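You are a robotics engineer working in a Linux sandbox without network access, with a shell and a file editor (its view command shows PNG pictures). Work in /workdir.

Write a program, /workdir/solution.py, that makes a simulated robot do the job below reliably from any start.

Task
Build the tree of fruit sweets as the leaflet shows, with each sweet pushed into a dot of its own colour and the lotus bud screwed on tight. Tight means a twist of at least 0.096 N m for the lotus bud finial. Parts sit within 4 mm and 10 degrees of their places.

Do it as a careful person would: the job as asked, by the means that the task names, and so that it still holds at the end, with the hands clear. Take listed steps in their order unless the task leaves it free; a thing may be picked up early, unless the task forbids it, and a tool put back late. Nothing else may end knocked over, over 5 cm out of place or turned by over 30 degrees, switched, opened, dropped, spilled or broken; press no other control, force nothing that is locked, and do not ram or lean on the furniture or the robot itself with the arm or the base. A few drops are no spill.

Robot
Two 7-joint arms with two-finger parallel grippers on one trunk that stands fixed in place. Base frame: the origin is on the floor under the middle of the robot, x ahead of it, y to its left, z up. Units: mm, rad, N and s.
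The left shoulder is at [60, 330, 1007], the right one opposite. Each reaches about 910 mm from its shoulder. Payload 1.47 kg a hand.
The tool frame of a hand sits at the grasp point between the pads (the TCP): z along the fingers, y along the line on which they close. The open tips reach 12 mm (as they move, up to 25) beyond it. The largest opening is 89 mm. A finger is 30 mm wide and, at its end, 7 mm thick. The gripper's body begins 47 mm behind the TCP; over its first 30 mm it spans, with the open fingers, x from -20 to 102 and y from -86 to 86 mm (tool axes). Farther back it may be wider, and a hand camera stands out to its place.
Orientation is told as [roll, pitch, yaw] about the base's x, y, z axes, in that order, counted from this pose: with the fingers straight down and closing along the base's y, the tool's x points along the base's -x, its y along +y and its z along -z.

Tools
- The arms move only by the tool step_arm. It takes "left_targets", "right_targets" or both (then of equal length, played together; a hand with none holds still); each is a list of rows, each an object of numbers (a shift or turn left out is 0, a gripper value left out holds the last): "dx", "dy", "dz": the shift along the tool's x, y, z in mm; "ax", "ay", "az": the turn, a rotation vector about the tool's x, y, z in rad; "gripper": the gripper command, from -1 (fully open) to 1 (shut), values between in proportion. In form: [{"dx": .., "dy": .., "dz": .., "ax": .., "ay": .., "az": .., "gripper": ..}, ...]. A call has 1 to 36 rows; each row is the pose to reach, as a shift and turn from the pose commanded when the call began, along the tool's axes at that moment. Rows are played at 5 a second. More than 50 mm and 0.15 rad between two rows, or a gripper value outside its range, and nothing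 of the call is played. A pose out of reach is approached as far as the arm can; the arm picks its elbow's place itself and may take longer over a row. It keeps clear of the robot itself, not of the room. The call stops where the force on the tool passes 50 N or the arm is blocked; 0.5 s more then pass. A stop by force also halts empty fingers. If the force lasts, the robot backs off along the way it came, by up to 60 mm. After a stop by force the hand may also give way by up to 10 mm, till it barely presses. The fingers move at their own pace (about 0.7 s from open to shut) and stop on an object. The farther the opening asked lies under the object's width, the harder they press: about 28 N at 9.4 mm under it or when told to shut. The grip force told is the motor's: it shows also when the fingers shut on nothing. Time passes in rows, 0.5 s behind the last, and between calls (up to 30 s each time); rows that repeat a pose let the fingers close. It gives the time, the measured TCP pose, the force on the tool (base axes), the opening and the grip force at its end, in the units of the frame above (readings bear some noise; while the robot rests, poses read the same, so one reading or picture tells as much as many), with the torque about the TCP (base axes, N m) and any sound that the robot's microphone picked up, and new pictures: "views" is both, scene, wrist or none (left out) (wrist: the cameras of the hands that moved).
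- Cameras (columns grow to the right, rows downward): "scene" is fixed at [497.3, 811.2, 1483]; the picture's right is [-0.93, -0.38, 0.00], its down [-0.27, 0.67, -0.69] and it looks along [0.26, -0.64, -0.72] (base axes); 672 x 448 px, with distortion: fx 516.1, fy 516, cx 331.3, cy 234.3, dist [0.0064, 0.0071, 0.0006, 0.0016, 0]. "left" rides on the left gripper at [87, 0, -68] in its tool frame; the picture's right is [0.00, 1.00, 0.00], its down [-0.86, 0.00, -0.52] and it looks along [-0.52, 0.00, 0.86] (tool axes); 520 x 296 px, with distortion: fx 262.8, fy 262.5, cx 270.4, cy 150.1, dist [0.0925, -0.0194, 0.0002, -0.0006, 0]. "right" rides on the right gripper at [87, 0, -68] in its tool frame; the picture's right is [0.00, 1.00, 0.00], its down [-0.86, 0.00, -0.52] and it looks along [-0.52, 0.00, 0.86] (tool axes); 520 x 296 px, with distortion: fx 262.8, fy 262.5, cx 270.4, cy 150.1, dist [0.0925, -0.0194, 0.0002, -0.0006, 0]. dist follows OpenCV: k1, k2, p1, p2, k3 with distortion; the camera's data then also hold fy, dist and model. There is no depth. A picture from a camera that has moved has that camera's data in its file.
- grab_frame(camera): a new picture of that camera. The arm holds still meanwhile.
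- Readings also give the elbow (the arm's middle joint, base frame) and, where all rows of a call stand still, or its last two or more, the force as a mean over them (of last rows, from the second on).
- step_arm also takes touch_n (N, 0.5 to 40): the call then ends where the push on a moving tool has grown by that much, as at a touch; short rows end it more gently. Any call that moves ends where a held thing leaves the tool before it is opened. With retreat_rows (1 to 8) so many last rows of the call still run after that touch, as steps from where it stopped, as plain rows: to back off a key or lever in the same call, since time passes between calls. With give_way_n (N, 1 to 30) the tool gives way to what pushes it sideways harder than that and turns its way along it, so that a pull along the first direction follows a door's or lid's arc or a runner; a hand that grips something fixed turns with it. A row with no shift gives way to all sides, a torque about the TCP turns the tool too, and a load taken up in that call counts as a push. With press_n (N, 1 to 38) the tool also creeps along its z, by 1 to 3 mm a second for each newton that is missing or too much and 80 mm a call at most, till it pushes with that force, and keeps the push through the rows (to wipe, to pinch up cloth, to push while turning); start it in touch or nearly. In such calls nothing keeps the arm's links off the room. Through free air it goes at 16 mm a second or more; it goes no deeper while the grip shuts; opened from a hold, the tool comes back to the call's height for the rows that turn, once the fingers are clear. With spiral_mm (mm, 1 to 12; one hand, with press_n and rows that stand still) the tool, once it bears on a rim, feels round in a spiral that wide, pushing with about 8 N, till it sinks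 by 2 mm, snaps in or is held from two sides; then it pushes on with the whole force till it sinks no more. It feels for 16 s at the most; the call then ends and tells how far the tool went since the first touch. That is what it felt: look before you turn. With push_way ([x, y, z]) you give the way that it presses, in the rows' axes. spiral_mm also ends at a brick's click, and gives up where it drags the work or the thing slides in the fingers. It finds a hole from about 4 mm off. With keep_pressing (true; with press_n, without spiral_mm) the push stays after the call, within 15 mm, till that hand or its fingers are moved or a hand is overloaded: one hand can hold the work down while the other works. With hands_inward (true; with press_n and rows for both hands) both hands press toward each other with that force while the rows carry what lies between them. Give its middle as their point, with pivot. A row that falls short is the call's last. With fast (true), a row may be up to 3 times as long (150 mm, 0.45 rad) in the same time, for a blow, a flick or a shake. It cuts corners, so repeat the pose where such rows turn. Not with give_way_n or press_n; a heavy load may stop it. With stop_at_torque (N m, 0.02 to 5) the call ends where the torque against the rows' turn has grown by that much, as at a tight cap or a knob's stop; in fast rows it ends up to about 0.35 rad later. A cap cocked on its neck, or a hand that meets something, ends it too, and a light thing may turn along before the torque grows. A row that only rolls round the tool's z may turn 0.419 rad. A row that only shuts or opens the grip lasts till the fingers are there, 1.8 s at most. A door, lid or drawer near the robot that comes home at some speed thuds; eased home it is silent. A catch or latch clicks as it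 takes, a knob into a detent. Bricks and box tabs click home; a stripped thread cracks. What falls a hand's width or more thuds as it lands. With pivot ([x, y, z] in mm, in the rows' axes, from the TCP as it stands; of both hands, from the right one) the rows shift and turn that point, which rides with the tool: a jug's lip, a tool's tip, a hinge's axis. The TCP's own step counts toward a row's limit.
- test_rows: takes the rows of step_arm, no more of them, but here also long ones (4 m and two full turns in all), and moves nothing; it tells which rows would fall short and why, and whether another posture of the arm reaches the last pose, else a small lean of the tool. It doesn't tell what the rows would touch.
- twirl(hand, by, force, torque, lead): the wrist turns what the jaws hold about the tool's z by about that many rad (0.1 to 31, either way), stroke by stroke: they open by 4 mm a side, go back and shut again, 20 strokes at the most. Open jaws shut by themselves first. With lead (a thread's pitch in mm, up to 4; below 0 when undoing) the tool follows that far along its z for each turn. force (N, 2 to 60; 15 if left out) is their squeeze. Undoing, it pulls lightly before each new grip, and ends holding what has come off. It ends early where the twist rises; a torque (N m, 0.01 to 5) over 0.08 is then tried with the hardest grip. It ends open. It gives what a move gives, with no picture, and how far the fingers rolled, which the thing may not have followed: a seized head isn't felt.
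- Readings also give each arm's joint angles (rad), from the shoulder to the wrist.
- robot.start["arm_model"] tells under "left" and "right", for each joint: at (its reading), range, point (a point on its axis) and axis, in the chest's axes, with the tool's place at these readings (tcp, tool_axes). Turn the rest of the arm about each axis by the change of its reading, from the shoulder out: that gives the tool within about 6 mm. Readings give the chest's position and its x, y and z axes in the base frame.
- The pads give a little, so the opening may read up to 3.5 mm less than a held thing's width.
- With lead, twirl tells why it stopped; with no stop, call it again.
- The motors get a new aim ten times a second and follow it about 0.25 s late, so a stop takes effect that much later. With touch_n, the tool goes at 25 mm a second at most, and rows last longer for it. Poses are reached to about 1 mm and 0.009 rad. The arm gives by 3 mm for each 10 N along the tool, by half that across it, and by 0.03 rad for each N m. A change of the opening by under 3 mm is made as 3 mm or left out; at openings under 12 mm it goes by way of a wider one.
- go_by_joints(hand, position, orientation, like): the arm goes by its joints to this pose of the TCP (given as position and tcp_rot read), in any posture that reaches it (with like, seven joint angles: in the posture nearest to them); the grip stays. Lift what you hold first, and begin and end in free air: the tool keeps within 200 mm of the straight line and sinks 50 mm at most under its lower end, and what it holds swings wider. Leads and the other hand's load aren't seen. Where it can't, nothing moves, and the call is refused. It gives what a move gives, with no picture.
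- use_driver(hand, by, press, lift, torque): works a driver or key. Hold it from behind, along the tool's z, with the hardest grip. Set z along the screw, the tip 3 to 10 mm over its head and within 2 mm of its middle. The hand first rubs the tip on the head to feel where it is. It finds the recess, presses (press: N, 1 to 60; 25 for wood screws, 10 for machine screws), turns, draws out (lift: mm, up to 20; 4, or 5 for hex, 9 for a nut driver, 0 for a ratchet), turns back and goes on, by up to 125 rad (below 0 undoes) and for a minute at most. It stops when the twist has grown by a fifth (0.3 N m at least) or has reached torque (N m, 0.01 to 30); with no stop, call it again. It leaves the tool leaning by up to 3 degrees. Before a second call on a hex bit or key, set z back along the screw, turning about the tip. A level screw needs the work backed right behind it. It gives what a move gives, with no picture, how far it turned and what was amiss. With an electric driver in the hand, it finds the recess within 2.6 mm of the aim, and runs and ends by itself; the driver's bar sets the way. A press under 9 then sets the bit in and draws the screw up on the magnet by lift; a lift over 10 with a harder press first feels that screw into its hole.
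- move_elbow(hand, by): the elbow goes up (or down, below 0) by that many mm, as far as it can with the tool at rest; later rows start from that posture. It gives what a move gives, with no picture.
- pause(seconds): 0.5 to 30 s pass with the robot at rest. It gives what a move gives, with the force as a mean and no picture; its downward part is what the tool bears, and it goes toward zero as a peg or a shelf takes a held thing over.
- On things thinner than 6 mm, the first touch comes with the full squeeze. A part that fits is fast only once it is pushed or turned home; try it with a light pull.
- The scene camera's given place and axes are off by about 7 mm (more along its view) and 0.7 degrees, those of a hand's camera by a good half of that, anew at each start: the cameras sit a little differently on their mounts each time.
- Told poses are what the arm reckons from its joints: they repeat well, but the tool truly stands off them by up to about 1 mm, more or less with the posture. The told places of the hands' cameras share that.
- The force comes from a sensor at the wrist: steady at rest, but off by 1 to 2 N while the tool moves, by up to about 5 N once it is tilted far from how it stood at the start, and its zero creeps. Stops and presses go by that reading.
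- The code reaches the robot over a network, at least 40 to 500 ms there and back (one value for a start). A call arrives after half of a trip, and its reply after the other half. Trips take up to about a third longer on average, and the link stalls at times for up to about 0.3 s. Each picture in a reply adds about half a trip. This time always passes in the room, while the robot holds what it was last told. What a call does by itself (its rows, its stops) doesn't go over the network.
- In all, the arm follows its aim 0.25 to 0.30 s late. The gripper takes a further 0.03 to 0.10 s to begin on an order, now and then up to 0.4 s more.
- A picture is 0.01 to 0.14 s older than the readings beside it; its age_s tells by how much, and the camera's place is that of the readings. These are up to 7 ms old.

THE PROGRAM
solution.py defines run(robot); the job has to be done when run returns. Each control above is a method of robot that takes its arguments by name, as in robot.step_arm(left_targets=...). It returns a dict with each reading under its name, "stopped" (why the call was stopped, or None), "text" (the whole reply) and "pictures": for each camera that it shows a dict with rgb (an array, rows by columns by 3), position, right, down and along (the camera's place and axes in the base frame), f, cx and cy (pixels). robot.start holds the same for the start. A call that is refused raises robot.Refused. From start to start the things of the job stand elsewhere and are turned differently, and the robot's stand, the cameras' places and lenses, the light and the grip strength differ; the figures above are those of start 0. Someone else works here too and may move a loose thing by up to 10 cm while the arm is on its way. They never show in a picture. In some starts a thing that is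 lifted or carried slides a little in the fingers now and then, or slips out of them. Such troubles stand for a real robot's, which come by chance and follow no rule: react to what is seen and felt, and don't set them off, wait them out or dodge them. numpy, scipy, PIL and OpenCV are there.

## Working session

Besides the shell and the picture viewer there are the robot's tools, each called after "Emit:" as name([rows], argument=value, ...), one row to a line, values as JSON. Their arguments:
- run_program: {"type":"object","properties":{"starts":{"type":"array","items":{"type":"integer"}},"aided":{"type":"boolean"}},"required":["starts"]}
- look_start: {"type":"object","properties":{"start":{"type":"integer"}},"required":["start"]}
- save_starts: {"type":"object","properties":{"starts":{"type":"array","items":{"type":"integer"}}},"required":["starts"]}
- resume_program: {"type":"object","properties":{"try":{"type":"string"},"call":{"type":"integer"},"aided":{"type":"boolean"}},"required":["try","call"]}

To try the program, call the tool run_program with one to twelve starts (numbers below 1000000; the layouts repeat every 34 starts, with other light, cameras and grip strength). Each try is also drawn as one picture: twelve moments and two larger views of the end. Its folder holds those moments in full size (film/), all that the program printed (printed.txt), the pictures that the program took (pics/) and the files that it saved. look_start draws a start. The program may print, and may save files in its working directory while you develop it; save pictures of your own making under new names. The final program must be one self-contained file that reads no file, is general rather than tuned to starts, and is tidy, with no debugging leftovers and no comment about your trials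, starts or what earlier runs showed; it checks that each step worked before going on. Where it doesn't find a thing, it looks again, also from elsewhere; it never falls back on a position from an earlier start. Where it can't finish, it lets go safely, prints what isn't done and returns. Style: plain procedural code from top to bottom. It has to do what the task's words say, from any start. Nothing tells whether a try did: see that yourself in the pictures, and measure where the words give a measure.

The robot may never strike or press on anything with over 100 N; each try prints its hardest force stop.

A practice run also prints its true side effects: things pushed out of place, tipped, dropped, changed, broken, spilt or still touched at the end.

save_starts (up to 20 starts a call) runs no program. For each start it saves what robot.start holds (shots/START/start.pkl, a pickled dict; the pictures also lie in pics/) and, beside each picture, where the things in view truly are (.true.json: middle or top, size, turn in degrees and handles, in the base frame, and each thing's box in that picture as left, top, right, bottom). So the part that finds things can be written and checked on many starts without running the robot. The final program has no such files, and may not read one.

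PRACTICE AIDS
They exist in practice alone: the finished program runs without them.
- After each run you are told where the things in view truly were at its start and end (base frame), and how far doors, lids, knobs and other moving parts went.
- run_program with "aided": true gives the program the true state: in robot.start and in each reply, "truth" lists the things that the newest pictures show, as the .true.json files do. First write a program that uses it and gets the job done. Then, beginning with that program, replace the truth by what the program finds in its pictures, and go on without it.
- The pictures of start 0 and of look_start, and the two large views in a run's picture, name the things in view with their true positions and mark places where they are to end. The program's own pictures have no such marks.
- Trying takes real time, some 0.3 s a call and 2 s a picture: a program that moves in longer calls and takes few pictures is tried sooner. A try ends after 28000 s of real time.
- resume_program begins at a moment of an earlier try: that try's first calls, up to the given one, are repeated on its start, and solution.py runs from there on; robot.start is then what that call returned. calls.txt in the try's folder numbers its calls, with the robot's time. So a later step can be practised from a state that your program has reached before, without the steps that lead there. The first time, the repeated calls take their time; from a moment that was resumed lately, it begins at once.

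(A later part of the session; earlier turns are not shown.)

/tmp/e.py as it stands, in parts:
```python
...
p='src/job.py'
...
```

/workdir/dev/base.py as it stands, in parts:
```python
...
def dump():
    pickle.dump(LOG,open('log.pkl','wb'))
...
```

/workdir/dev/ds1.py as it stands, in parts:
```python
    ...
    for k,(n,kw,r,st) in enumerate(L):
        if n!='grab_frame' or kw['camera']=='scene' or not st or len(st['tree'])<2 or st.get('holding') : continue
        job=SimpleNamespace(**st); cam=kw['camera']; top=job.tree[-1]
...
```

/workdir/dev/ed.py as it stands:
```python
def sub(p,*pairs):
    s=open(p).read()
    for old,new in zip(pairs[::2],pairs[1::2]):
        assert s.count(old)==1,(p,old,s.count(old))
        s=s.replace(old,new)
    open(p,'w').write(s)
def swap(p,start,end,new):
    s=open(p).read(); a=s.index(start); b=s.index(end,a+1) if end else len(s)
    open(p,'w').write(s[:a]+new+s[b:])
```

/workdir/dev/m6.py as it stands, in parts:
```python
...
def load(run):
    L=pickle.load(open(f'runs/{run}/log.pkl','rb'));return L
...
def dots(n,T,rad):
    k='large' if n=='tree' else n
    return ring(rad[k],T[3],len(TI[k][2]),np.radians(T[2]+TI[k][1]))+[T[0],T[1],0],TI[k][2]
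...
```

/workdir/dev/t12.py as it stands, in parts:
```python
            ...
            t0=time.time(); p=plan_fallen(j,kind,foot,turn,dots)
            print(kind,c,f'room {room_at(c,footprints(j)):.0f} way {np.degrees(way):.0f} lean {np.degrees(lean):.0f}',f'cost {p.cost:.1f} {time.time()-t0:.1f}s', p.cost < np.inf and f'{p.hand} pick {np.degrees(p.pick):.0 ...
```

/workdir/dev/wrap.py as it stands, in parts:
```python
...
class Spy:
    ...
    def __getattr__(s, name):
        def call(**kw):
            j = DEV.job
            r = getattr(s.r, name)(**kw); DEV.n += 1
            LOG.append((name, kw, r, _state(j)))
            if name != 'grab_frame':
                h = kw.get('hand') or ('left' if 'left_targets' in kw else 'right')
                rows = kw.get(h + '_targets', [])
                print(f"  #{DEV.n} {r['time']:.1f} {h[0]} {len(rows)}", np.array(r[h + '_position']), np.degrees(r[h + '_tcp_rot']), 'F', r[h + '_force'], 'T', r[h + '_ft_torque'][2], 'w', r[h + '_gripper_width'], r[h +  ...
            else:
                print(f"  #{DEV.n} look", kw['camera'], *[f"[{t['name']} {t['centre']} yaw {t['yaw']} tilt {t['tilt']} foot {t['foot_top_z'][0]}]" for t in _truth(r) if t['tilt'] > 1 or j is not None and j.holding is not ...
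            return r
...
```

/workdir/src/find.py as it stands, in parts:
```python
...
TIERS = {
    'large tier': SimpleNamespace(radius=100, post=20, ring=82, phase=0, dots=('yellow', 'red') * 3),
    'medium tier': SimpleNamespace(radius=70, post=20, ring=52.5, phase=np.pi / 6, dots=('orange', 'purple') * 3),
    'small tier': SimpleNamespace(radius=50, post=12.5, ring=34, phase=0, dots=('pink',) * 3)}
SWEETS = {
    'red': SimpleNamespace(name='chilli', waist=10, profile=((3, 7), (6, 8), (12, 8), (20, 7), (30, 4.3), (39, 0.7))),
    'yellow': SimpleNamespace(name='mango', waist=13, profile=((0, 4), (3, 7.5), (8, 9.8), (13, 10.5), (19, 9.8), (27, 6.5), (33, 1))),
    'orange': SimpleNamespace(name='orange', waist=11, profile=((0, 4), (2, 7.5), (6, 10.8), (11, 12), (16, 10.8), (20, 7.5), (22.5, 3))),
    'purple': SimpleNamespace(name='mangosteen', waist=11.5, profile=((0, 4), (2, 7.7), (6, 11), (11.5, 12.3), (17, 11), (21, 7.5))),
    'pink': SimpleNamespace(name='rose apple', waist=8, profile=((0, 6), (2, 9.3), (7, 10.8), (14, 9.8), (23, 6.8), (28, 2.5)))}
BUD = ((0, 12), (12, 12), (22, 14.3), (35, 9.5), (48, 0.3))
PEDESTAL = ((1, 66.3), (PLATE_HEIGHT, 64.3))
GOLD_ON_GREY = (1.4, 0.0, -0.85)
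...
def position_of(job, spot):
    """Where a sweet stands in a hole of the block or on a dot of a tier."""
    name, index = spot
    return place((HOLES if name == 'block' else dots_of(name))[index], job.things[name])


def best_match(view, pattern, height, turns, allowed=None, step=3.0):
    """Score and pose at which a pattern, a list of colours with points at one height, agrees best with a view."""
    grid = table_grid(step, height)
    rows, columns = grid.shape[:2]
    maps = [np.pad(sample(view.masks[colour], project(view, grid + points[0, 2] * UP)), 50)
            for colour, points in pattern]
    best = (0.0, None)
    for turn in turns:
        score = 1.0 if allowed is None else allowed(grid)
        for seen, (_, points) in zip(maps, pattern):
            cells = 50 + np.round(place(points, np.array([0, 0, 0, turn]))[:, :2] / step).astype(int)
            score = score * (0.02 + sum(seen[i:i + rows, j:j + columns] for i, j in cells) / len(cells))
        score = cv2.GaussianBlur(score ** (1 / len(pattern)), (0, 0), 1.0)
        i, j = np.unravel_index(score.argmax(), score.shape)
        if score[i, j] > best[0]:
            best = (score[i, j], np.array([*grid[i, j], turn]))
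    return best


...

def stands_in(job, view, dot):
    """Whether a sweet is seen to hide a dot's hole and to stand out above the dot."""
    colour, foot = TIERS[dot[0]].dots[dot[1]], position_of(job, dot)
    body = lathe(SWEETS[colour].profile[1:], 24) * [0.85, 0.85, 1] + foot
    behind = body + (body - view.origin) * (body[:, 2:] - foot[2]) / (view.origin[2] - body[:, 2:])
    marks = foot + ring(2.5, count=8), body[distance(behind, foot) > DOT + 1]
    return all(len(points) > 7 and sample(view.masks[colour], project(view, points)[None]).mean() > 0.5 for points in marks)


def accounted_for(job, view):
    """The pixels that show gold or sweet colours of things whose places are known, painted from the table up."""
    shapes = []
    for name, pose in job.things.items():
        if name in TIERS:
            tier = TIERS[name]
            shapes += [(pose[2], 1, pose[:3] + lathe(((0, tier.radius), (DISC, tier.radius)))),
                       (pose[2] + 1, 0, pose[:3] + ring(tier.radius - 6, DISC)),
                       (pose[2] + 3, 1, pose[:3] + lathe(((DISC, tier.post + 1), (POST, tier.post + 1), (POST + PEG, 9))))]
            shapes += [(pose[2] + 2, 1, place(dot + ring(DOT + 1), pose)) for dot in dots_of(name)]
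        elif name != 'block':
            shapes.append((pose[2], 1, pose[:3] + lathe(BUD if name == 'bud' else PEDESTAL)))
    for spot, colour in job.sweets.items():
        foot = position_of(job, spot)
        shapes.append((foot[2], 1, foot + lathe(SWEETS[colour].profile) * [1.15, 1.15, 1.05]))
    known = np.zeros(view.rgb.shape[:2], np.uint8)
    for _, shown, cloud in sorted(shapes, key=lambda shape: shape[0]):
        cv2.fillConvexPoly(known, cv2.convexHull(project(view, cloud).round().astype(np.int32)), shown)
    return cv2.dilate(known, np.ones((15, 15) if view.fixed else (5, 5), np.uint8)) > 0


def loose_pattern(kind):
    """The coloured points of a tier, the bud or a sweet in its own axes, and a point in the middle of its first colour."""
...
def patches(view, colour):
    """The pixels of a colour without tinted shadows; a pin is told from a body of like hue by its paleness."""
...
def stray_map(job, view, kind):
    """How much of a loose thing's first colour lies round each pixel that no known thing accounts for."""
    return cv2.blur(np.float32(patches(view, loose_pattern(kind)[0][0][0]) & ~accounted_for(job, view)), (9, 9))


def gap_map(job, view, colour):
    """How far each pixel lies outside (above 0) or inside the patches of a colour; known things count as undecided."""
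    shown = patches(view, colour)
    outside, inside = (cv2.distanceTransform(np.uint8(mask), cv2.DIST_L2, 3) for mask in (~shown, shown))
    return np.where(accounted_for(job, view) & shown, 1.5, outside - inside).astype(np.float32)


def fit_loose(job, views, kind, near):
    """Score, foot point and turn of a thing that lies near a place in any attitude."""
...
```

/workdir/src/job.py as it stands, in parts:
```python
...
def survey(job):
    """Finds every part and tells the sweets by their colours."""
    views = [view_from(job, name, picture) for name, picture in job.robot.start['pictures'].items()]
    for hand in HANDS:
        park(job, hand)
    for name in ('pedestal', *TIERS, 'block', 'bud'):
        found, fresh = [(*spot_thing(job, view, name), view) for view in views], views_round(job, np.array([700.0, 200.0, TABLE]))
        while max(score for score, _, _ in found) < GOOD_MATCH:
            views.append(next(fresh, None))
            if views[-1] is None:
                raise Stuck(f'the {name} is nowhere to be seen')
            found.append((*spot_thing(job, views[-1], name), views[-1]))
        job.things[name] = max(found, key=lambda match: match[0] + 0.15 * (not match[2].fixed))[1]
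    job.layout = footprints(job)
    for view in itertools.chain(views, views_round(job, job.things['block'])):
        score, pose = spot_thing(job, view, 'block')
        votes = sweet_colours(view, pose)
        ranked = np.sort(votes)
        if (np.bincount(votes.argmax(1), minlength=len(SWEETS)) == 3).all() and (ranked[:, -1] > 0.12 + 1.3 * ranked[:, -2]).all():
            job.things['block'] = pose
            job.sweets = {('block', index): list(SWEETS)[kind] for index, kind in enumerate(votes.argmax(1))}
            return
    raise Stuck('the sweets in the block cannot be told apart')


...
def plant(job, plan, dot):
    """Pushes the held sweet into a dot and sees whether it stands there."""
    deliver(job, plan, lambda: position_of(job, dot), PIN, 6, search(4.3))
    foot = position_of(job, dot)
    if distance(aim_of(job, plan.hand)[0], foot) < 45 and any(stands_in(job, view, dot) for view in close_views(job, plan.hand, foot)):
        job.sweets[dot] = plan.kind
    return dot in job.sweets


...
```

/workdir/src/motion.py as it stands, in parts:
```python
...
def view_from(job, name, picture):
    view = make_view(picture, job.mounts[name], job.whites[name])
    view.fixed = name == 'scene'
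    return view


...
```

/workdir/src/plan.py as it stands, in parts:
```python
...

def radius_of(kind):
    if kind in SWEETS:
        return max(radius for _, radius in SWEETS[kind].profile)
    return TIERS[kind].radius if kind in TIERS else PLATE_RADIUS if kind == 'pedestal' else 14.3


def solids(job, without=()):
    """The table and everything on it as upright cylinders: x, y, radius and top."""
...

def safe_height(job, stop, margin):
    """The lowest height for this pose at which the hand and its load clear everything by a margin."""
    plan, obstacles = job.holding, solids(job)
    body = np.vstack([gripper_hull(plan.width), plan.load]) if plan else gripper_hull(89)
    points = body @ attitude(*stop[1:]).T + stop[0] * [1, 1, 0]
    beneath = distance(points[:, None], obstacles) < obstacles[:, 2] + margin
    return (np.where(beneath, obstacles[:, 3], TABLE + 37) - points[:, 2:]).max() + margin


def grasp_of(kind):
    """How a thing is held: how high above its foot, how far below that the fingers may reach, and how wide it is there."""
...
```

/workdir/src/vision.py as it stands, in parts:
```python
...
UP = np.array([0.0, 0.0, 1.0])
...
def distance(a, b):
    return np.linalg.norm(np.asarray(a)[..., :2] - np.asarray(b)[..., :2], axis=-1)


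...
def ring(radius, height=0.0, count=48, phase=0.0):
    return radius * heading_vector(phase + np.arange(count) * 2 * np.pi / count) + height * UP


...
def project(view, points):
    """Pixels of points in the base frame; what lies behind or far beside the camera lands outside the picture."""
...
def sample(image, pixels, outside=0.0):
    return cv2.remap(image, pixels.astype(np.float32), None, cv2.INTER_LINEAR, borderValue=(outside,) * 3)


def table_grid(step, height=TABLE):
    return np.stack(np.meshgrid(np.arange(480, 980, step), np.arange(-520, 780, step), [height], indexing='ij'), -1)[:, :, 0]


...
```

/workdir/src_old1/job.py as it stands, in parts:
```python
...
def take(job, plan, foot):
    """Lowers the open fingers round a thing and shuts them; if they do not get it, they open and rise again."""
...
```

View /tmp/a.png

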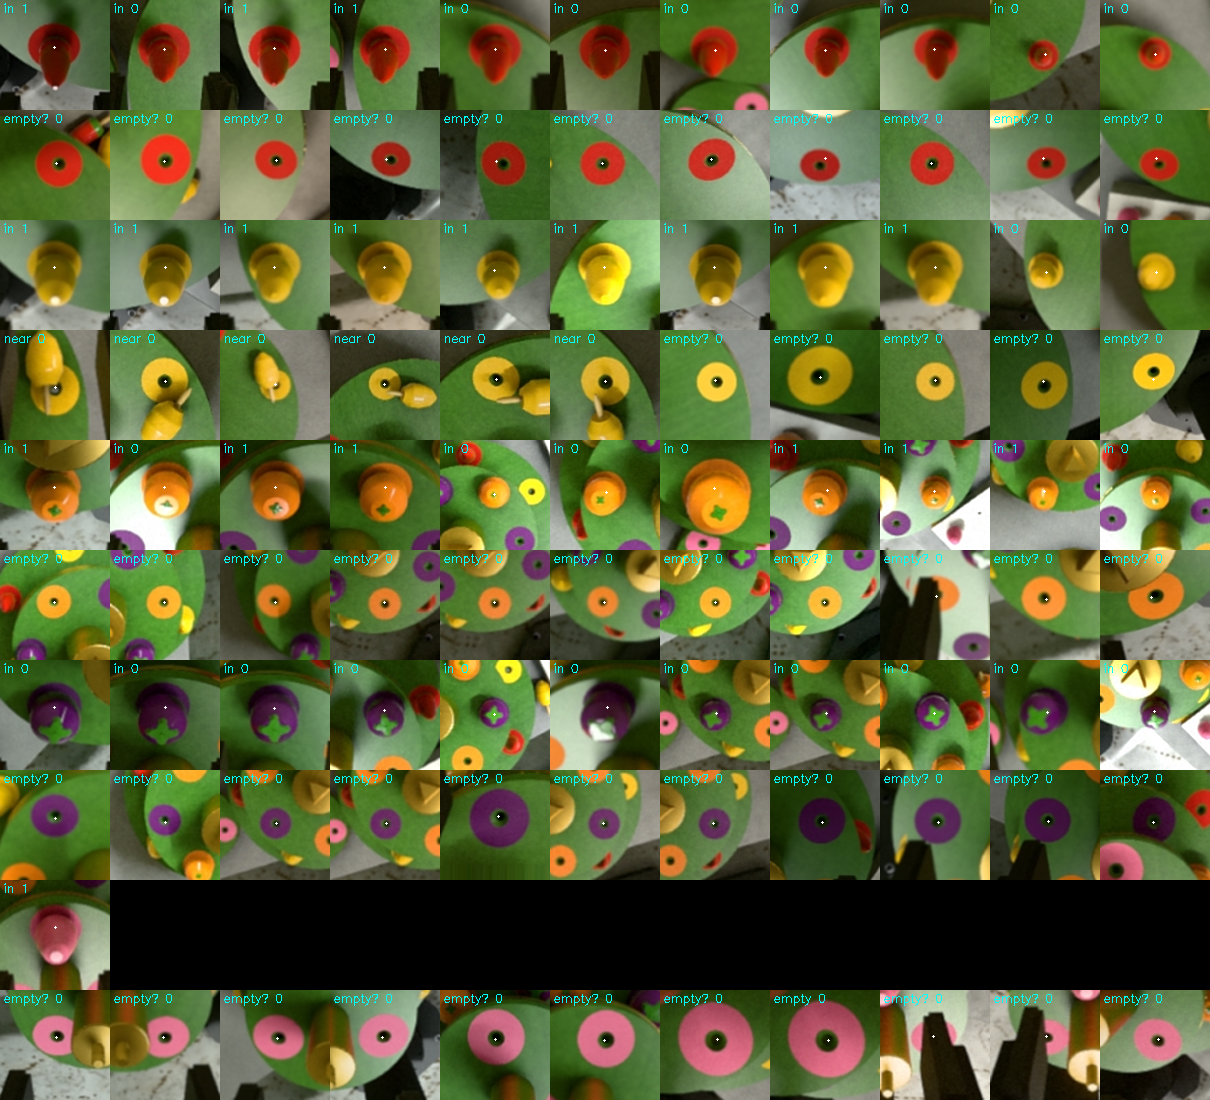

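```bash
cd /workdir; cat > dev/t13.py <<'E'
import pickle,sys; sys.path[:0]=['src']
from job import *
D=pickle.load(open('/tmp/ds1.pkl','rb')); R={}
for d in D:
    job=SimpleNamespace(**d['st']); v=view_from(job,d['cam'],d['pic']); p=position_of(job,d['dot'])
    e=v.origin-p; ang=np.degrees(np.arctan2(np.hypot(*e[:2]),e[2]))
    m=v.masks[d['colour']]
    a=sample(m,project(v,p+np.vstack([ring(r,count=12) for r in (1,2.5,4)]))[None]).mean()
    R.setdefault((d['colour'],d['lab'][:2]),[]).append((round(float(a),2),int(ang),int(d['d']),d['run'],d['k']))
for k in sorted(R):
    s=sorted(R[k]); print(k,len(s),[x[:3] for x in (s[:12] if k[1]=='in' else s[-10:])])
E
python dev/t13.py
cat > dev/ds2.py <<'E'
import pickle,sys,glob; sys.path[:0]=['src']
from job import *
D=[]
for f in sorted(glob.glob('runs/0*/fits.pkl')):
    run=f.split('/')[1]; L=pickle.load(open(f.replace('fits','log'),'rb'))
    for n,kind,near in pickle.load(open(f,'rb')):
        ks=[k for k in range(n,0,-1) if L[k][0]=='grab_frame'][:3][::-1]; st=L[n][3]
        nm=SWEETS[kind].name if kind in SWEETS else kind.split()[0]
        T=[t for k in ks for t in L[k][2].get('truth') or [] if (t['name'].startswith(nm+' ') or nm in ('bud',) and 'bud' in t['name'])]
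        job=SimpleNamespace(**st); known=[position_of(job,s) for s in job.sweets]
        T=[t for t in T if not(t['tilt']<8 and any(distance(t['centre'],p)<5 and -3<t['centre'][2]-p[2]<16 for p in known))]
        t=min(T,key=lambda t:np.linalg.norm(np.array(t['centre'])-near),default=None)
        if t and np.linalg.norm(np.array(t['centre'])-near)>(170 if kind in TIERS else 70): t=None
        D.append(dict(run=run,n=n,kind=kind,near=near,st=st,pics=[(L[k][1]['camera'],L[k][2]['pictures'][L[k][1]['camera']]) for k in ks],truth=t))
pickle.dump(D,open('/tmp/ds2.pkl','wb'))
for i,d in enumerate(D): t=d['truth']; print(i,d['run'][4:],d['n'],d['kind'],d['near'].round(),t and (t['centre'],t['yaw'],t['tilt'],t['foot_top_z']))
E
python dev/ds2.py | cut -c1-130
```

```text
('orange', 'em') 89 [(0.38, 14, 31), (0.38, 14, 32), (0.38, 19, 41), (0.39, 18, 29), (0.41, 14, 32), (0.43, 24, 52), (0.43, 39, 72), (0.45, 12, 45), (0.58, 14, 33), (0.68, 26, 70)]
('orange', 'in') 53 [(0.0, 4, 22), (0.0, 5, 21), (0.0, 22, 51), (0.01, 5, 72), (0.05, 10, 57), (0.15, 40, 52), (0.17, 7, 70), (0.23, 14, 38), (0.29, 8, 59), (0.33, 5, 72), (0.41, 14, 28), (0.65, 16, 50)]
('pink', 'em') 14 [(0.14, 16, 34), (0.14, 17, 67), (0.14, 22, 70), (0.16, 35, 33), (0.17, 25, 63), (0.17, 32, 33), (0.17, 41, 59), (0.18, 29, 59), (0.18, 31, 33), (0.23, 33, 33)]
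('pink', 'in') 1 [(1.0, 28, 0)]
('purple', 'em') 67 [(0.16, 12, 49), (0.18, 34, 52), (0.19, 13, 41), (0.19, 18, 31), (0.2, 42, 52), (0.24, 14, 34), (0.27, 34, 52), (0.3, 26, 68), (0.41, 32, 52), (0.54, 42, 52)]
('purple', 'in') 70 [(0.0, 3, 37), (0.0, 5, 19), (0.0, 5, 20), (0.0, 5, 20), (0.0, 5, 22), (0.0, 9, 45), (0.0, 24, 53), (0.02, 5, 21), (0.06, 5, 71), (0.21, 14, 38), (0.22, 16, 52), (0.23, 13, 41)]
('red', 'em') 137 [(0.87, 31, 68), (0.88, 34, 60), (0.89, 20, 9), (0.89, 22, 9), (0.9, 35, 61), (0.94, 37, 68), (0.96, 33, 69), (0.98, 34, 56), (1.0, 18, 73), (1.0, 29, 56)]
('red', 'in') 97 [(0.61, 4, 21), (0.61, 4, 21), (0.72, 25, 19), (0.75, 3, 39), (0.79, 26, 0), (0.8, 19, 62), (0.8, 23, 0), (0.81, 5, 33), (0.83, 4, 21), (0.87, 3, 67), (0.88, 4, 19), (0.88, 20, 62)]
('yellow', 'em') 117 [(1.0, 18, 61), (1.0, 19, 63), (1.0, 19, 66), (1.0, 19, 69), (1.0, 30, 74), (1.0, 32, 72), (1.0, 33, 71), (1.0, 35, 62), (1.0, 37, 70), (1.0, 38, 74)]
('yellow', 'in') 65 [(0.59, 22, 74), (1.0, 3, 64), (1.0, 4, 20), (1.0, 4, 20), (1.0, 7, 73), (1.0, 9, 34), (1.0, 9, 35), (1.0, 10, 34), (1.0, 10, 58), (1.0, 12, 40), (1.0, 15, 48), (1.0, 17, 53)]
('yellow', 'ne') 21 [(0.56, 24, 49), (0.74, 8, 12), (0.87, 24, 49), (0.91, 24, 49), (0.96, 41, 12), (1.0, 4, 19), (1.0, 4, 21), (1.0, 19, 66), (1.0, 24, 50), (1.0, 24, 50)]
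0 start0 111 red [612. 278. 798.] ([614.0, 266.0, 799.0], -82.0, 0, [773.0, 826.0])
1 start0 153 red [600. 272. 798.] ([614.0, 266.0, 799.0], -82.0, 0, [773.0, 826.0])
2 start0 161 red [660. 146. 798.] ([656.0, 130.0, 799.0], -98.0, 0, [773.0, 826.0])
3 start0 216 yellow [594. 476. 731.] None
4 start0 345 purple [588. 152. 858.] None
5 start0 351 purple [570. 164. 858.] None
6 start0 359 purple [618. 242. 858.] None
7 start0 365 purple [606. 230. 858.] None
8 start0 373 purple [654. 158. 798.] ([654.0, 157.0, 815.0], -109.0, 56, [792.0, 837.0])
9 start0 380 purple [528. 302. 731.] None
10 start0 391 purple [588. 218. 798.] None
11 start0 399 purple [648. 176. 731.] ([670.0, 180.0, 733.0], 15.0, 90, [715.0, 750.0])
12 start0 424 orange [684.  80. 731.] ([696.0, 91.0, 729.0], 73.0, 62, [706.0, 753.0])
13 start0 448 orange [666. 176. 858.] ([657.0, 210.0, 824.0], -78.0, 55, [800.0, 849.0])
14 start0 455 orange [612.  74. 731.] ([602.0, 72.0, 732.0], 163.0, 90, [717.0, 746.0])
15 start1 53 large tier [786. 218. 731.] ([771.0, 217.0, 757.0], -102.0, 0, [720.0, 793.0])
16 start1 59 large tier [762. 200. 731.] ([771.0, 217.0, 757.0], -102.0, 0, [720.0, 793.0])
17 start10 44 large tier [756. 290. 731.] ([747.0, 298.0, 757.0], -124.0, 0, [720.0, 793.0])
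18 start10 50 large tier [810. 254. 731.] ([747.0, 298.0, 757.0], -124.0, 0, [720.0, 793.0])
19 start10 158 yellow [576. -28. 753.] ([552.0, -21.0, 730.0], 76.0, 88, [714.0, 746.0])
20 start10 245 purple [648.  98. 858.] ([654.0, 91.0, 852.0], -70.0, 0, [833.0, 872.0])
21 start10 343 orange [708.  44. 731.] ([709.0, 57.0, 737.0], 22.0, 135, [712.0, 762.0])
22 start10 412 small tier [624. 212. 731.] ([599.0, 241.0, 756.0], -129.0, 0, [720.0, 792.0])
23 start14 69 red [624.  62. 731.] ([608.0, 73.0, 728.0], -126.0, 91, [717.0, 739.0])
24 start14 122 yellow [630. -46. 753.] ([625.0, -48.0, 751.0], -97.0, 0, [728.0, 775.0])
25 start14 145 yellow [630. -46. 753.] ([625.0, -48.0, 751.0], -78.0, 0, [728.0, 775.0])
26 start14 195 red [636. -28. 753.] ([635.0, -28.0, 751.0], -123.0, 91, [739.0, 762.0])
27 start18 99 red [648. 242. 798.] ([650.0, 253.0, 800.0], -80.0, 0, [773.0, 826.0])
28 start18 127 red [738.  74. 731.] ([733.0, 73.0, 728.0], 142.0, 91, [719.0, 736.0])
29 start18 148 red [720. 422. 731.] ([710.0, 418.0, 728.0], 144.0, 91, [717.0, 738.0])
30 start18 168 red [732. 416. 731.] ([712.0, 417.0, 728.0], 87.0, 91, [717.0, 738.0])
31 start18 188 red [726. 416. 731.] ([711.0, 416.0, 728.0], 81.0, 91, [717.0, 738.0])
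32 start18 206 red [708. 404. 731.] ([692.0, 397.0, 728.0], 104.0, 91, [718.0, 737.0])
33 start18 255 red [ 738. -148.  731.] ([733.0, -157.0, 728.0], -69.0, 91, [718.0, 738.0])
34 start18 279 red [ 732. -244.  731.] ([714.0, -248.0, 728.0], -83.0, 91, [717.0, 738.0])
35 start18 300 red [ 816. -256.  731.] ([820.0, -252.0, 728.0], -160.0, 91, [717.0, 739.0])
36 start18 324 red [ 732. -250.  731.] ([713.0, -256.0, 728.0], -69.0, 91, [717.0, 738.0])
37 start18 408 red [ 732. -262.  731.] ([715.0, -265.0, 728.0], -81.0, 91, [717.0, 738.0])
38 start18 492 red [ 732. -262.  731.] ([712.0, -264.0, 728.0], -81.0, 91, [717.0, 738.0])
39 start18 609 yellow [678.  74. 731.] ([674.0, 81.0, 732.0], 67.0, 106, [712.0, 753.0])
40 start18 626 yellow [594. 326. 746.] None
41 start18 647 yellow [636. 398. 731.] None
42 start18 673 yellow [732. 332. 731.] None
43 start18 724 medium tier [834. -34. 731.] ([831.0, 12.0, 757.0], -79.0, 0, [720.0, 793.0])
44 start2 75 yellow [696.  56. 731.] ([716.0, 48.0, 732.0], -63.0, 106, [713.0, 752.0])
45 start2 96 yellow [756. 326. 731.] ([742.0, 317.0, 732.0], 178.0, 105, [713.0, 751.0])
46 start2 116 yellow [732. 320. 731.] ([719.0, 319.0, 732.0], 137.0, 105, [713.0, 751.0])
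47 start2 155 yellow [708.  50. 731.] ([721.0, 49.0, 731.0], -128.0, 88, [715.0, 746.0])
48 start2 176 yellow [756. 320. 731.] ([744.0, 316.0, 730.0], 136.0, 88, [714.0, 746.0])
49 start2 251 red [ 666. -196.  753.] ([667.0, -196.0, 754.0], -91.0, 0, [728.0, 781.0])
50 start2 287 red [ 666. -190.  753.] ([667.0, -196.0, 754.0], -91.0, 0, [728.0, 781.0])
51 start2 294 red [ 744. -130.  731.] ([756.0, -147.0, 728.0], -154.0, 91, [717.0, 739.0])
52 start2 318 red [ 672. -196.  753.] ([667.0, -196.0, 754.0], -91.0, 0, [728.0, 781.0])
53 start2 325 red [ 726. -268.  731.] ([705.0, -276.0, 728.0], 111.0, 91, [716.0, 739.0])
54 start2 380 red [ 666. -196.  753.] ([667.0, -196.0, 754.0], -91.0, 0, [728.0, 781.0])
55 start2 416 orange [702. 116. 731.] ([710.0, 129.0, 729.0], -21.0, 63, [706.0, 753.0])
56 start2 437 purple [630.  26. 731.] ([623.0, 29.0, 739.0], 56.0, 180, [720.0, 759.0])
57 start2 460 purple [ 630. -274.  731.] None
58 start2 485 purple [ 630. -274.  731.] None
59 start2 509 purple [ 630. -280.  731.] ([624.0, -280.0, 739.0], -29.0, 180, [720.0, 759.0])
60 start2 534 purple [ 630. -274.  731.] None
61 start2 558 purple [ 630. -274.  731.] None
62 start2 618 purple [ 630. -274.  731.] ([623.0, -280.0, 739.0], -134.0, 180, [720.0, 759.0])
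63 start2 642 purple [ 630. -280.  731.] ([624.0, -280.0, 739.0], -58.0, 180, [720.0, 759.0])
64 start2 666 purple [ 630. -274.  731.] ([624.0, -280.0, 739.0], -38.0, 180, [720.0, 759.0])
65 start2 691 purple [ 630. -280.  731.] None
66 start2 715 purple [ 630. -280.  731.] ([623.0, -279.0, 739.0], 69.0, 180, [720.0, 759.0])
67 start2 739 purple [ 630. -280.  731.] ([625.0, -280.0, 739.0], 151.0, 180, [720.0, 759.0])
68 start2 810 orange [708. 122. 731.] None
69 start2 855 purple [ 606. -256.  731.] None
70 start2 879 purple [ 630. -274.  731.] ([623.0, -280.0, 739.0], -135.0, 180, [720.0, 759.0])
71 start2 903 purple [ 630. -280.  731.] None
72 start2 927 purple [ 630. -274.  731.] ([624.0, -280.0, 739.0], -26.0, 180, [720.0, 759.0])
73 start2 951 purple [ 630. -280.  731.] ([623.0, -280.0, 739.0], -65.0, 180, [720.0, 759.0])
74 start2 975 purple [ 630. -280.  731.] None
75 start2 1042 pink [576.  74. 731.] ([584.0, 78.0, 731.0], -175.0, 93, [715.0, 748.0])
76 start2 1085 pink [576.  80. 731.] None
77 start2 1119 bud [612. 308. 731.] None
78 start22 70 large tier [738. 218. 731.] ([737.0, 225.0, 784.0], -105.0, 17, [708.0, 859.0])
79 start3 93 yellow [660. 122. 798.] ([661.0, 138.0, 800.0], -20.0, 105, [781.0, 819.0])
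80 start3 109 yellow [666. 134. 798.] ([666.0, 141.0, 799.0], -71.0, 88, [787.0, 810.0])
81 start3 130 yellow [720. 428. 731.] ([709.0, 422.0, 730.0], 148.0, 88, [716.0, 744.0])
82 start3 154 yellow [720. 278. 731.] ([700.0, 280.0, 730.0], 89.0, 88, [716.0, 744.0])
83 start3 223 red [666.  20. 731.] ([666.0, 16.0, 728.0], 70.0, 91, [717.0, 738.0])
84 start3 246 red [ 726. -250.  731.] ([711.0, -263.0, 728.0], -40.0, 91, [717.0, 738.0])
85 start3 270 red [ 732. -256.  731.] ([712.0, -264.0, 728.0], -68.0, 91, [717.0, 738.0])
86 start3 294 red [ 732. -256.  731.] ([716.0, -262.0, 728.0], -68.0, 91, [717.0, 738.0])
87 start3 338 red [ 618. -172.  753.] ([613.0, -176.0, 751.0], -119.0, 91, [739.0, 762.0])
88 start3 362 red [ 654. -274.  731.] ([633.0, -280.0, 728.0], -69.0, 91, [716.0, 739.0])
89 start3 386 red [ 654. -274.  731.] ([633.0, -279.0, 728.0], -69.0, 91, [716.0, 739.0])
90 start3 410 red [ 654. -280.  731.] ([636.0, -280.0, 728.0], -98.0, 91, [716.0, 739.0])
91 start3 465 red [636.  98. 798.] ([641.0, 84.0, 799.0], 60.0, 0, [773.0, 826.0])
92 start3 498 medium tier [708.  74. 731.] ([751.0, 62.0, 757.0], -65.0, 0, [720.0, 793.0])
93 start4 91 yellow [624.  -4. 731.] ([609.0, 7.0, 732.0], 79.0, 106, [711.0, 753.0])
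94 start4 101 yellow [ 582. -226.  753.] None
95 start4 110 yellow [600.  14. 731.] ([609.0, 7.0, 732.0], 79.0, 106, [711.0, 753.0])
96 start4 171 red [636.  14. 731.] ([637.0, 13.0, 728.0], 4.0, 91, [717.0, 738.0])
97 start4 221 red [642.  14. 731.] ([637.0, 13.0, 728.0], 4.0, 91, [717.0, 738.0])
98 start4 244 yellow [ 570. -196.  753.] ([568.0, -199.0, 751.0], -85.0, 0, [728.0, 775.0])
99 start4 336 medium tier [798.  -4. 731.] ([754.0, -16.0, 757.0], -95.0, 0, [720.0, 793.0])
100 start5 71 large tier [774. 290. 731.] ([764.0, 298.0, 757.0], -108.0, 0, [720.0, 793.0])
101 start7 71 red [630.  74. 731.] ([619.0, 76.0, 728.0], -66.0, 91, [717.0, 738.0])
102 start7 105 yellow [582. -52. 753.] ([573.0, -55.0, 755.0], -80.0, 105, [736.0, 774.0])
103 start7 144 red [ 630. -100.  753.] ([634.0, -115.0, 751.0], -154.0, 91, [740.0, 762.0])
104 start7 165 red [ 636. -106.  753.] ([634.0, -115.0, 751.0], -154.0, 91, [740.0, 762.0])
105 start9 29 small tier [624. 242. 731.] ([581.0, 252.0, 756.0], -95.0, 0, [720.0, 792.0])
```

```bash
cd /workdir; cat > dev/ev2.py <<'E'
# usage: ev2.py [kinds or indices]  -> errors of fit_loose, overlays in /tmp/a.png
import pickle,sys,time; sys.path[:0]=['src']
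from job import *
np.set_printoptions(suppress=True,precision=1,linewidth=220)
OFF={'red':12.5,'yellow':9.5,'orange':4.5,'purple':5.5,'pink':7,'bud':24}
D=pickle.load(open('/tmp/ds2.pkl','rb')); sel=sys.argv[1:]; tiles=[]
for i,d in enumerate(D):
    if not(str(i) in sel or d['kind'].split()[0] in sel): continue
    job=SimpleNamespace(**d['st']); kind=d['kind']; views=[view_from(job,c,p) for c,p in d['pics']]; t0=time.time()
    score,foot,turn=fit_loose(job,views,kind,d['near']); u=turn.apply(UP); t=d['truth']; lean=np.degrees(np.arccos(u[2]))
    c=foot+OFF.get(kind,36)*u
    print(i,kind,f'{score:.2f} lean {lean:.0f}', t and f"true {t['tilt']} err {c-t['centre']}", '' if t else c, f'{time.time()-t0:.1f}s')
    row=[]
    for v in views:
        R=120 if kind in TIERS else 40; x,y=project(v,c); S=130
        im=cv2.resize(cv2.getRectSubPix(v.picture['rgb'],(2*R,2*R),(float(x),float(y))),(S,S),interpolation=cv2.INTER_CUBIC)
        f=lambda P:((project(v,P)-[x,y])*S/2/R+S/2).round().astype(np.int32)
        shape=grasp_of(kind).shape; body=shape[shape[:,2]>-1]
        cv2.polylines(im,[cv2.convexHull(f(turn.apply(body)+foot))],True,(0,255,255),1)
        cv2.line(im,tuple(map(int,f(foot))),tuple(map(int,f(foot+(60 if kind in TIERS else -14)*u))),(0,0,255),1)
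        row.append(im)
    row=np.hstack(row); cv2.putText(row,f"{i} {score:.2f} lean {lean:.0f}/{t and t['tilt']}",(3,12),0,0.42,(255,255,255),1); tiles.append(row)
while len(tiles)%3: tiles.append(tiles[0]*0)
cv2.imwrite('/tmp/a.png',np.vstack([np.hstack(tiles[k:k+3]) for k in range(0,len(tiles),3)])[...,::-1])
E
python dev/ev2.py 0 3 8 11 12 13 14 19 21 23 24 26 28 29 39 40 41 44 45 47 55 56 75 76 79 80 83 93 101 102
```

```text
0 red 0.21 lean 89 true 0 err [-10.5  13.2 -12.1]  1.4s
3 yellow 0.51 lean 164 None [573.7 468.3 724.5] 1.2s
8 purple 0.26 lean 108 true 56 err [-5.9 -4.1 15.4]  1.2s
11 purple 0.31 lean 29 true 90 err [-16.1 -23.4  70.5]  0.9s
12 orange 0.74 lean 60 true 62 err [ 1.8 -0.1 -0.7]  1.1s
13 orange 0.41 lean 128 true 55 err [-6.2 -4.4 -2.9]  1.4s
14 orange 0.67 lean 61 true 90 err [ 1.6 -2.5  4.1]  1.4s
19 yellow 0.68 lean 85 true 88 err [1.1 0.2 1. ]  1.1s
21 orange 0.78 lean 132 true 135 err [ 1.3 -1.1  2.5]  1.1s
23 red 0.44 lean 85 true 91 err [ 1.2  1.3 -6.1]  0.8s
24 yellow 0.71 lean 15 true 0 err [2.3 1.4 1.9]  1.2s
26 red 0.63 lean 114 true 91 err [-1.4 -0.2 -6.3]  0.8s
28 red 0.66 lean 104 true 91 err [ 3.8  2.7 -2.9]  1.0s
29 red 0.69 lean 103 true 91 err [ 2.3  1.1 -5.4]  0.8s
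39 yellow 0.45 lean 65 true 106 err [ 0.8 -3.7  4. ]  1.2s
40 yellow 0.60 lean 25 None [596.4 324.6 769.5] 1.2s
41 yellow 0.64 lean 36 None [629.6 400.4 771.3] 1.3s
44 yellow 0.78 lean 103 true 106 err [-0.9  1.8  1.2]  1.1s
45 yellow 0.73 lean 103 true 105 err [-1.2 -0.4 -0.3]  1.2s
47 yellow 0.77 lean 80 true 88 err [-0.8  0.6  0.2]  1.1s
55 orange 0.64 lean 64 true 63 err [ 1.1  1.4 -1.3]  1.3s
56 purple 0.50 lean 56 true 180 err [ -0.1   5.6 -12.4]  1.0s
75 pink 0.32 lean 118 true 93 err [-2.3  2.7 -8.1]  0.8s
76 pink 0.30 lean 110 None [574.   88.5 732.3] 0.8s
79 yellow 0.71 lean 25 true 105 err [-2.3 -2.8  4.6]  1.3s
80 yellow 0.64 lean 86 true 88 err [-0.1  0.4 -1.3]  1.2s
83 red 0.62 lean 101 true 91 err [ 0.2  0.8 -3.6]  1.1s
93 yellow 0.45 lean 133 true 106 err [ -2.4 -72.2   4.6]  1.1s
101 red 0.31 lean 25 true 91 err [16.8 -2.7 15.1]  0.8s
102 yellow 0.75 lean 107 true 105 err [ 0.7 -0.1 -1.4]  1.1s
```

View /tmp/a.png

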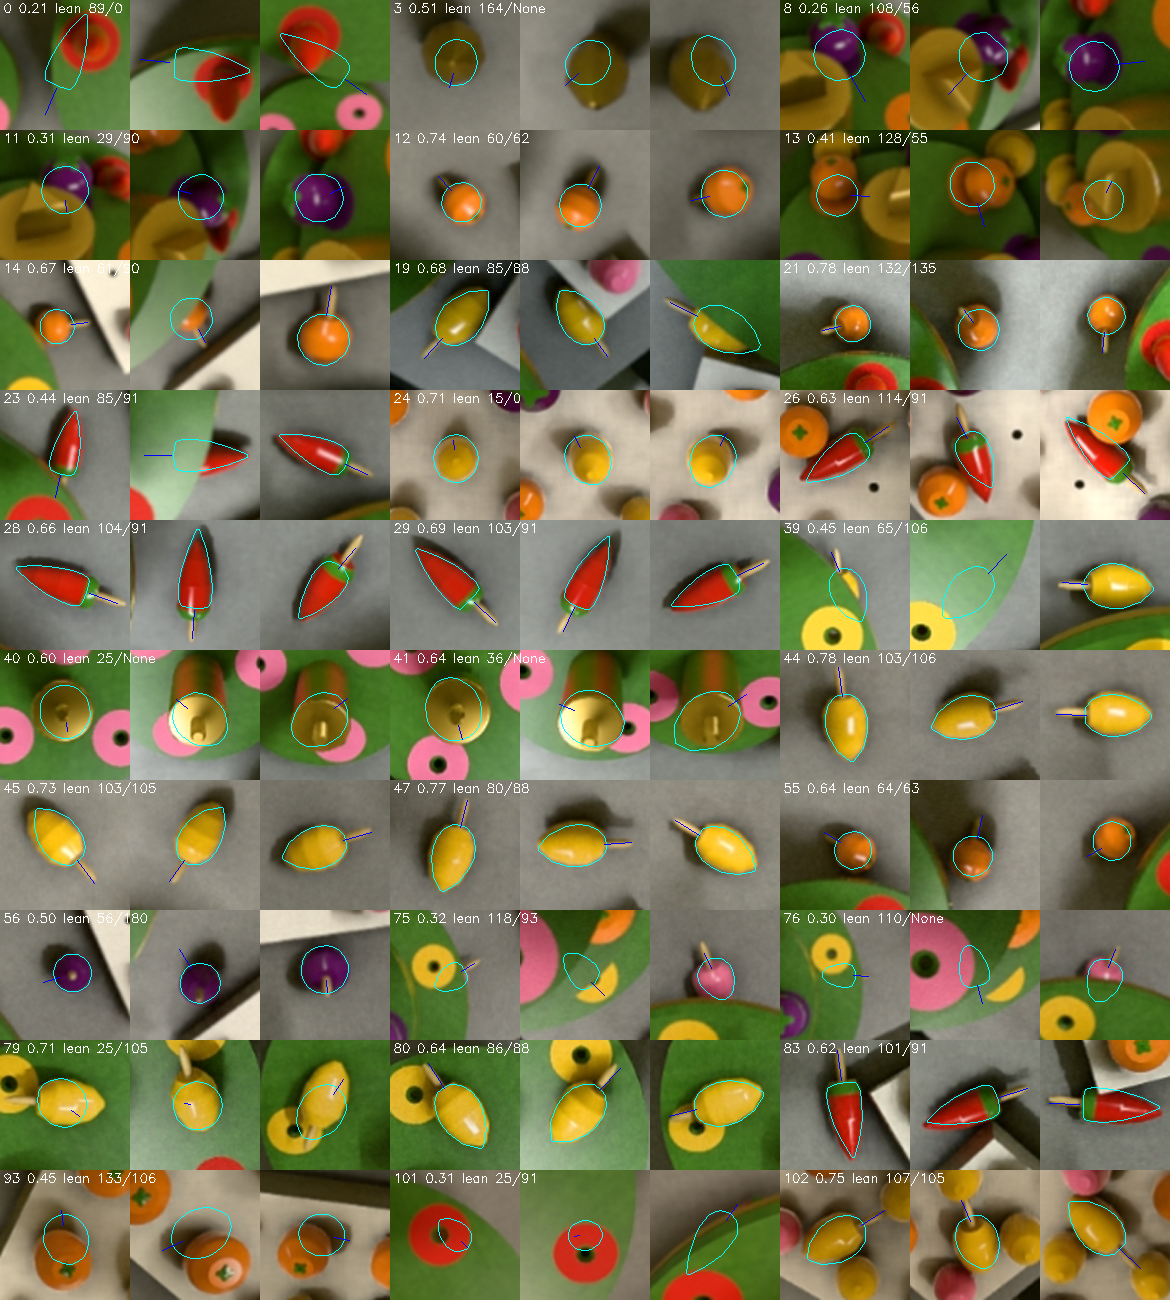

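```bash
cd /workdir; cp -r src src_old2; python - <<'E'
import sys; sys.path.insert(0,'dev')
from ed import *
P='src/plan.py'; F='src/find.py'
s=open(P).read(); a=s.index('def radius_of'); b=s.index('def safe_height'); moved=s[a:b]; open(P,'w').write(s[:a]+s[b:])
sub(F,'def best_match(',moved+'def best_match(',
"""    'red': SimpleNamespace(name='chilli', waist=10, profile=((3, 7), (6, 8), (12, 8), (20, 7), (30, 4.3), (39, 0.7))),""",
"""    'red': SimpleNamespace(name='chilli', waist=10, profile=((6, 8), (12, 8), (20, 7), (30, 4.5), (39, 1.2))),""",
"PEDESTAL = (", """RESTING_LEANS = {'red': (0, 91), 'yellow': (0, 88, 106), 'orange': (0, 62, 90, 134), 'purple': (0, 62, 90, 134, 180),
                 'pink': (0, 93, 106), 'bud': (0, 86)}
PEDESTAL = (""")
swap(F,'def stands_in','def accounted_for','''def hole_hidden(job, view, dot):
    """Whether something of a dot's colour is seen where the dark hole in its middle would be."""
    pixels = project(view, position_of(job, dot) + np.vstack([ring(1, count=8), ring(2.5, count=8)]))
    return sample(view.masks[TIERS[dot[0]].dots[dot[1]]], pixels[None]).mean() > 0.6


def painted(view, shapes):
    """A picture of convex bodies, each given as its height, its value and points of it, painted from the table up."""
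    canvas = np.zeros(view.rgb.shape[:2], np.float32)
    for _, value, cloud in sorted(shapes, key=lambda shape: shape[0]):
        cv2.fillConvexPoly(canvas, cv2.convexHull(project(view, cloud).round().astype(np.int32)), value)
    return canvas


''')
sub(F,'''of things whose places are known, painted from the table up."""''','''of things whose places are known."""''',
'''    known = np.zeros(view.rgb.shape[:2], np.uint8)
    for _, shown, cloud in sorted(shapes, key=lambda shape: shape[0]):
        cv2.fillConvexPoly(known, cv2.convexHull(project(view, cloud).round().astype(np.int32)), shown)
    return cv2.dilate(known, np.ones''','''    return cv2.dilate(painted(view, shapes), np.ones''')
swap(F,'def gap_map',None,'''def gap_map(view, colour, undecided):
    """How far each pixel lies outside (above 0) or inside the patches of a colour; not a number where that says nothing."""
    shown = patches(view, colour)
    outside, inside = (cv2.distanceTransform(np.uint8(mask), cv2.DIST_L2, 3) for mask in (~shown, shown))
    return np.where(undecided(shown), np.nan, outside - inside).astype(np.float32)


def resting_places(job, step):
    """Points just above every surface on which a small thing can lie."""
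    cells = table_grid(step, 11.0).reshape(-1, 3)
    cells = cells[cells[:, 0] < job.layout[:, 0].max() + 130]
    return np.vstack([cells[distance(cells, solid) < solid[2]] + solid[3] * UP for solid in solids(job) if solid[2] > 19])


def turns_of(poses):
    return Rotation.from_rotvec(poses[:, 3:] * [1, 1, 0]) * Rotation.from_rotvec(poses[:, 3:] * UP)


def at_rest(job, kind, poses):
    """The nearest poses (a point of the thing, its lean as a rotation vector, its spin) in which a loose thing can stay."""
    lean, (pattern, anchor) = np.linalg.norm(poses[:, 3:5], axis=1), loose_pattern(kind)
    if kind in TIERS:
        return np.c_[poses[:, :3], poses[:, 3:5] * np.minimum(1, 0.9 / (lean + 1e-9))[:, None], poses[:, 5]]
    leans, beds = np.radians(RESTING_LEANS[kind]), np.array([solid for solid in solids(job) if solid[2] > 19])
    body = np.vstack([points for _, points in pattern]) - anchor
    heights = [(body @ [np.sin(its), 0, -np.cos(its)]).max() if its else anchor[2] for its in leans]
    rest = abs(lean[:, None] - leans).argmin(1)
    tops = np.where(distance(poses[:, None], beds) < beds[:, 2], beds[:, 3], 0) + np.take(heights, rest)[:, None]
    height = np.take_along_axis(tops, abs(tops - poses[:, 2:3]).argmin(1)[:, None], 1)
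    return np.c_[poses[:, :2], height, poses[:, 3:5] * (leans[rest] / (lean + 1e-9))[:, None], np.zeros(len(poses))]


def fit_loose(job, views, kind, near):
    """Score, foot point and turn of a thing that lies near a place, by keeping the best of many poses and varying them."""
    pattern, anchor = loose_pattern(kind)
    normals, random = ring(1, count=16)[:, :2], np.random.default_rng(0)
    covers = [painted(view, [(top, top, ring(radius + 1, top) + [x, y, 0]) for x, y, radius, top in solids(job)[1:]]) for view in views]
    gaps = [[gap_map(view, colour, lambda shown: patches(view, kind) & ~shown if colour == 'wood' else accounted_for(job, view) & shown)
             for view in views] for colour, _ in pattern]

    def scores(poses, spread):
        shares = []
        for maps, (colour, points) in zip(gaps, pattern):
            cloud = (points - anchor) @ turns_of(poses).as_matrix().swapaxes(1, 2) + poses[:, None, :3]
            pixels = np.array([project(view, cloud) for view in views])
            misses = np.array([np.where(sample(cover, its) > cloud[..., 2] + 14, np.nan, sample(gap, its, np.nan))
                               for gap, cover, its in zip(maps, covers, pixels)])
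            if kind in TIERS or colour == 'wood':
                misses = np.maximum(misses, 0)
            else:
                misses = np.take_along_axis(misses, (pixels @ normals.T).argmax(2), 2)
            share = (np.nan_to_num(1 / (1 + (misses / spread) ** 2)).mean((0, 2)) + 0.05) / (np.isfinite(misses).mean((0, 2)) + 0.15)
            shares.append(0.55 + 0.45 * share if colour == 'wood' else share)
        return np.prod(shares, 0) ** (1 / len(shares) if kind in TIERS else 1)

    places = resting_places(job, 2)
    places = places[distance(places, near) < 45]
    weights = sum(sample(stray_map(job, view, kind), project(view, places)[None])[0] for view in views) ** 3.0 + 1e-4
    poses = np.c_[random.choice(places, 6000, p=weights / weights.sum()), random.uniform(-2.4, 2.4, (6000, 3)) * [1, 1, 1.31]]
    if kind in TIERS:
        poses = poses * [1, 1, 1, 0.12, 0.12, 1]
    size = radius_of(kind) + 14
    for spread in np.geomspace(0.1 * size + 2, 0.4, 16):
        poses = at_rest(job, kind, poses)
        score = scores(poses, spread + 1.2)
        best = poses[score.argsort()[-50:]]
        poses = np.vstack([best, best.repeat(24, 0) + random.normal(0, spread, (1200, 6)) * [0.6, 0.6, 0.6, *[1 / size] * 3]])
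    turn = turns_of(best)[-1]
    return score.max(), best[-1, :3] - turn.apply(anchor), turn
''')
sub('src/job.py','any(stands_in(job, view, dot)','any(hole_hidden(job, view, dot)')
E
time python dev/ev2.py 0 3 8 11 12 13 14 19 21 23 24 26 28 29 39 40 41 44 45 47 55 56 75 76 79 80 83 93 101 102
```

```text
0 red 0.28 lean 0 true 0 err [0.4 1.  0.5]  1.4s
3 yellow 0.45 lean 0 None [585.4 470.9 729.5] 1.6s
8 purple 0.37 lean 134 true 56 err [  0.5   6.  -12. ]  1.6s
11 purple 0.36 lean 134 true 90 err [-17.  -21.5  70. ]  1.7s
12 orange 0.50 lean 62 true 62 err [ 1.7 -0.1 -0.5]  1.7s
13 orange 0.32 lean 134 true 55 err [  1.1  -9.4 -20.9]  1.6s
14 orange 0.51 lean 62 true 90 err [ 0.5 -1.3 -3.5]  1.8s
19 yellow 0.52 lean 88 true 88 err [1.1 0.4 0.2]  1.7s
21 orange 0.54 lean 134 true 135 err [ 0.2 -2.  -0.9]  1.7s
23 red 0.48 lean 91 true 91 err [ 2.2 -0.7 -0. ]  1.1s
24 yellow 0.53 lean 0 true 0 err [-0.1 -1.3  0.5]  1.6s
26 red 0.39 lean 91 true 91 err [-1.6  1.2 -1. ]  1.3s
28 red 0.43 lean 91 true 91 err [ 3.2  1.5 -0. ]  1.1s
29 red 0.47 lean 91 true 91 err [ 3.3  1.4 -0. ]  1.3s
39 yellow 0.49 lean 88 true 106 err [ 1.6 -1.  -1.8]  1.5s
40 yellow 0.26 lean 106 None [597.1 321.8 746.9] 1.7s
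41 yellow 0.22 lean 88 None [625.2 392.5 730.2] 1.8s
44 yellow 0.55 lean 106 true 106 err [ 0.2  2.6 -0.1]  1.9s
45 yellow 0.53 lean 88 true 105 err [-1.7 -1.  -1.8]  2.0s
47 yellow 0.56 lean 88 true 88 err [ 0.5  1.6 -0.8]  1.9s
55 orange 0.44 lean 62 true 63 err [ 1.1  1.1 -0.5]  1.7s
56 purple 0.58 lean nan true 180 err [-0.5  0.5 -3.5]  1.4s
75 pink 0.38 lean 93 true 93 err [-0.2  0.1 -0.3]  1.7s
76 pink 0.50 lean 106 None [576.4  88.4 731.2] 1.6s
79 yellow 0.60 lean 106 true 105 err [-1.4  0.9 -1.1]  1.7s
80 yellow 0.68 lean 88 true 88 err [ 0.   0.2 -1.8]  1.6s
83 red 0.45 lean 91 true 91 err [-3.6  1.4 -0. ]  1.3s
93 yellow 0.54 lean 106 true 106 err [-0.5 -1.  -0.1]  2.0s
101 red 0.23 lean 0 true 91 err [28.5  6.  71.5]  1.4s
102 yellow 0.56 lean 106 true 105 err [ 0.7 -0.4 -1.1]  1.7s/workdir/dev/ev2.py:10: RuntimeWarning: invalid value encountered in arccos
  score,foot,turn=fit_loose(job,views,kind,d['near']); u=turn.apply(UP); t=d['truth']; lean=np.degrees(np.arccos(u[2]))

real	0m50.432s
user	0m40.563s
sys	0m9.593s
```

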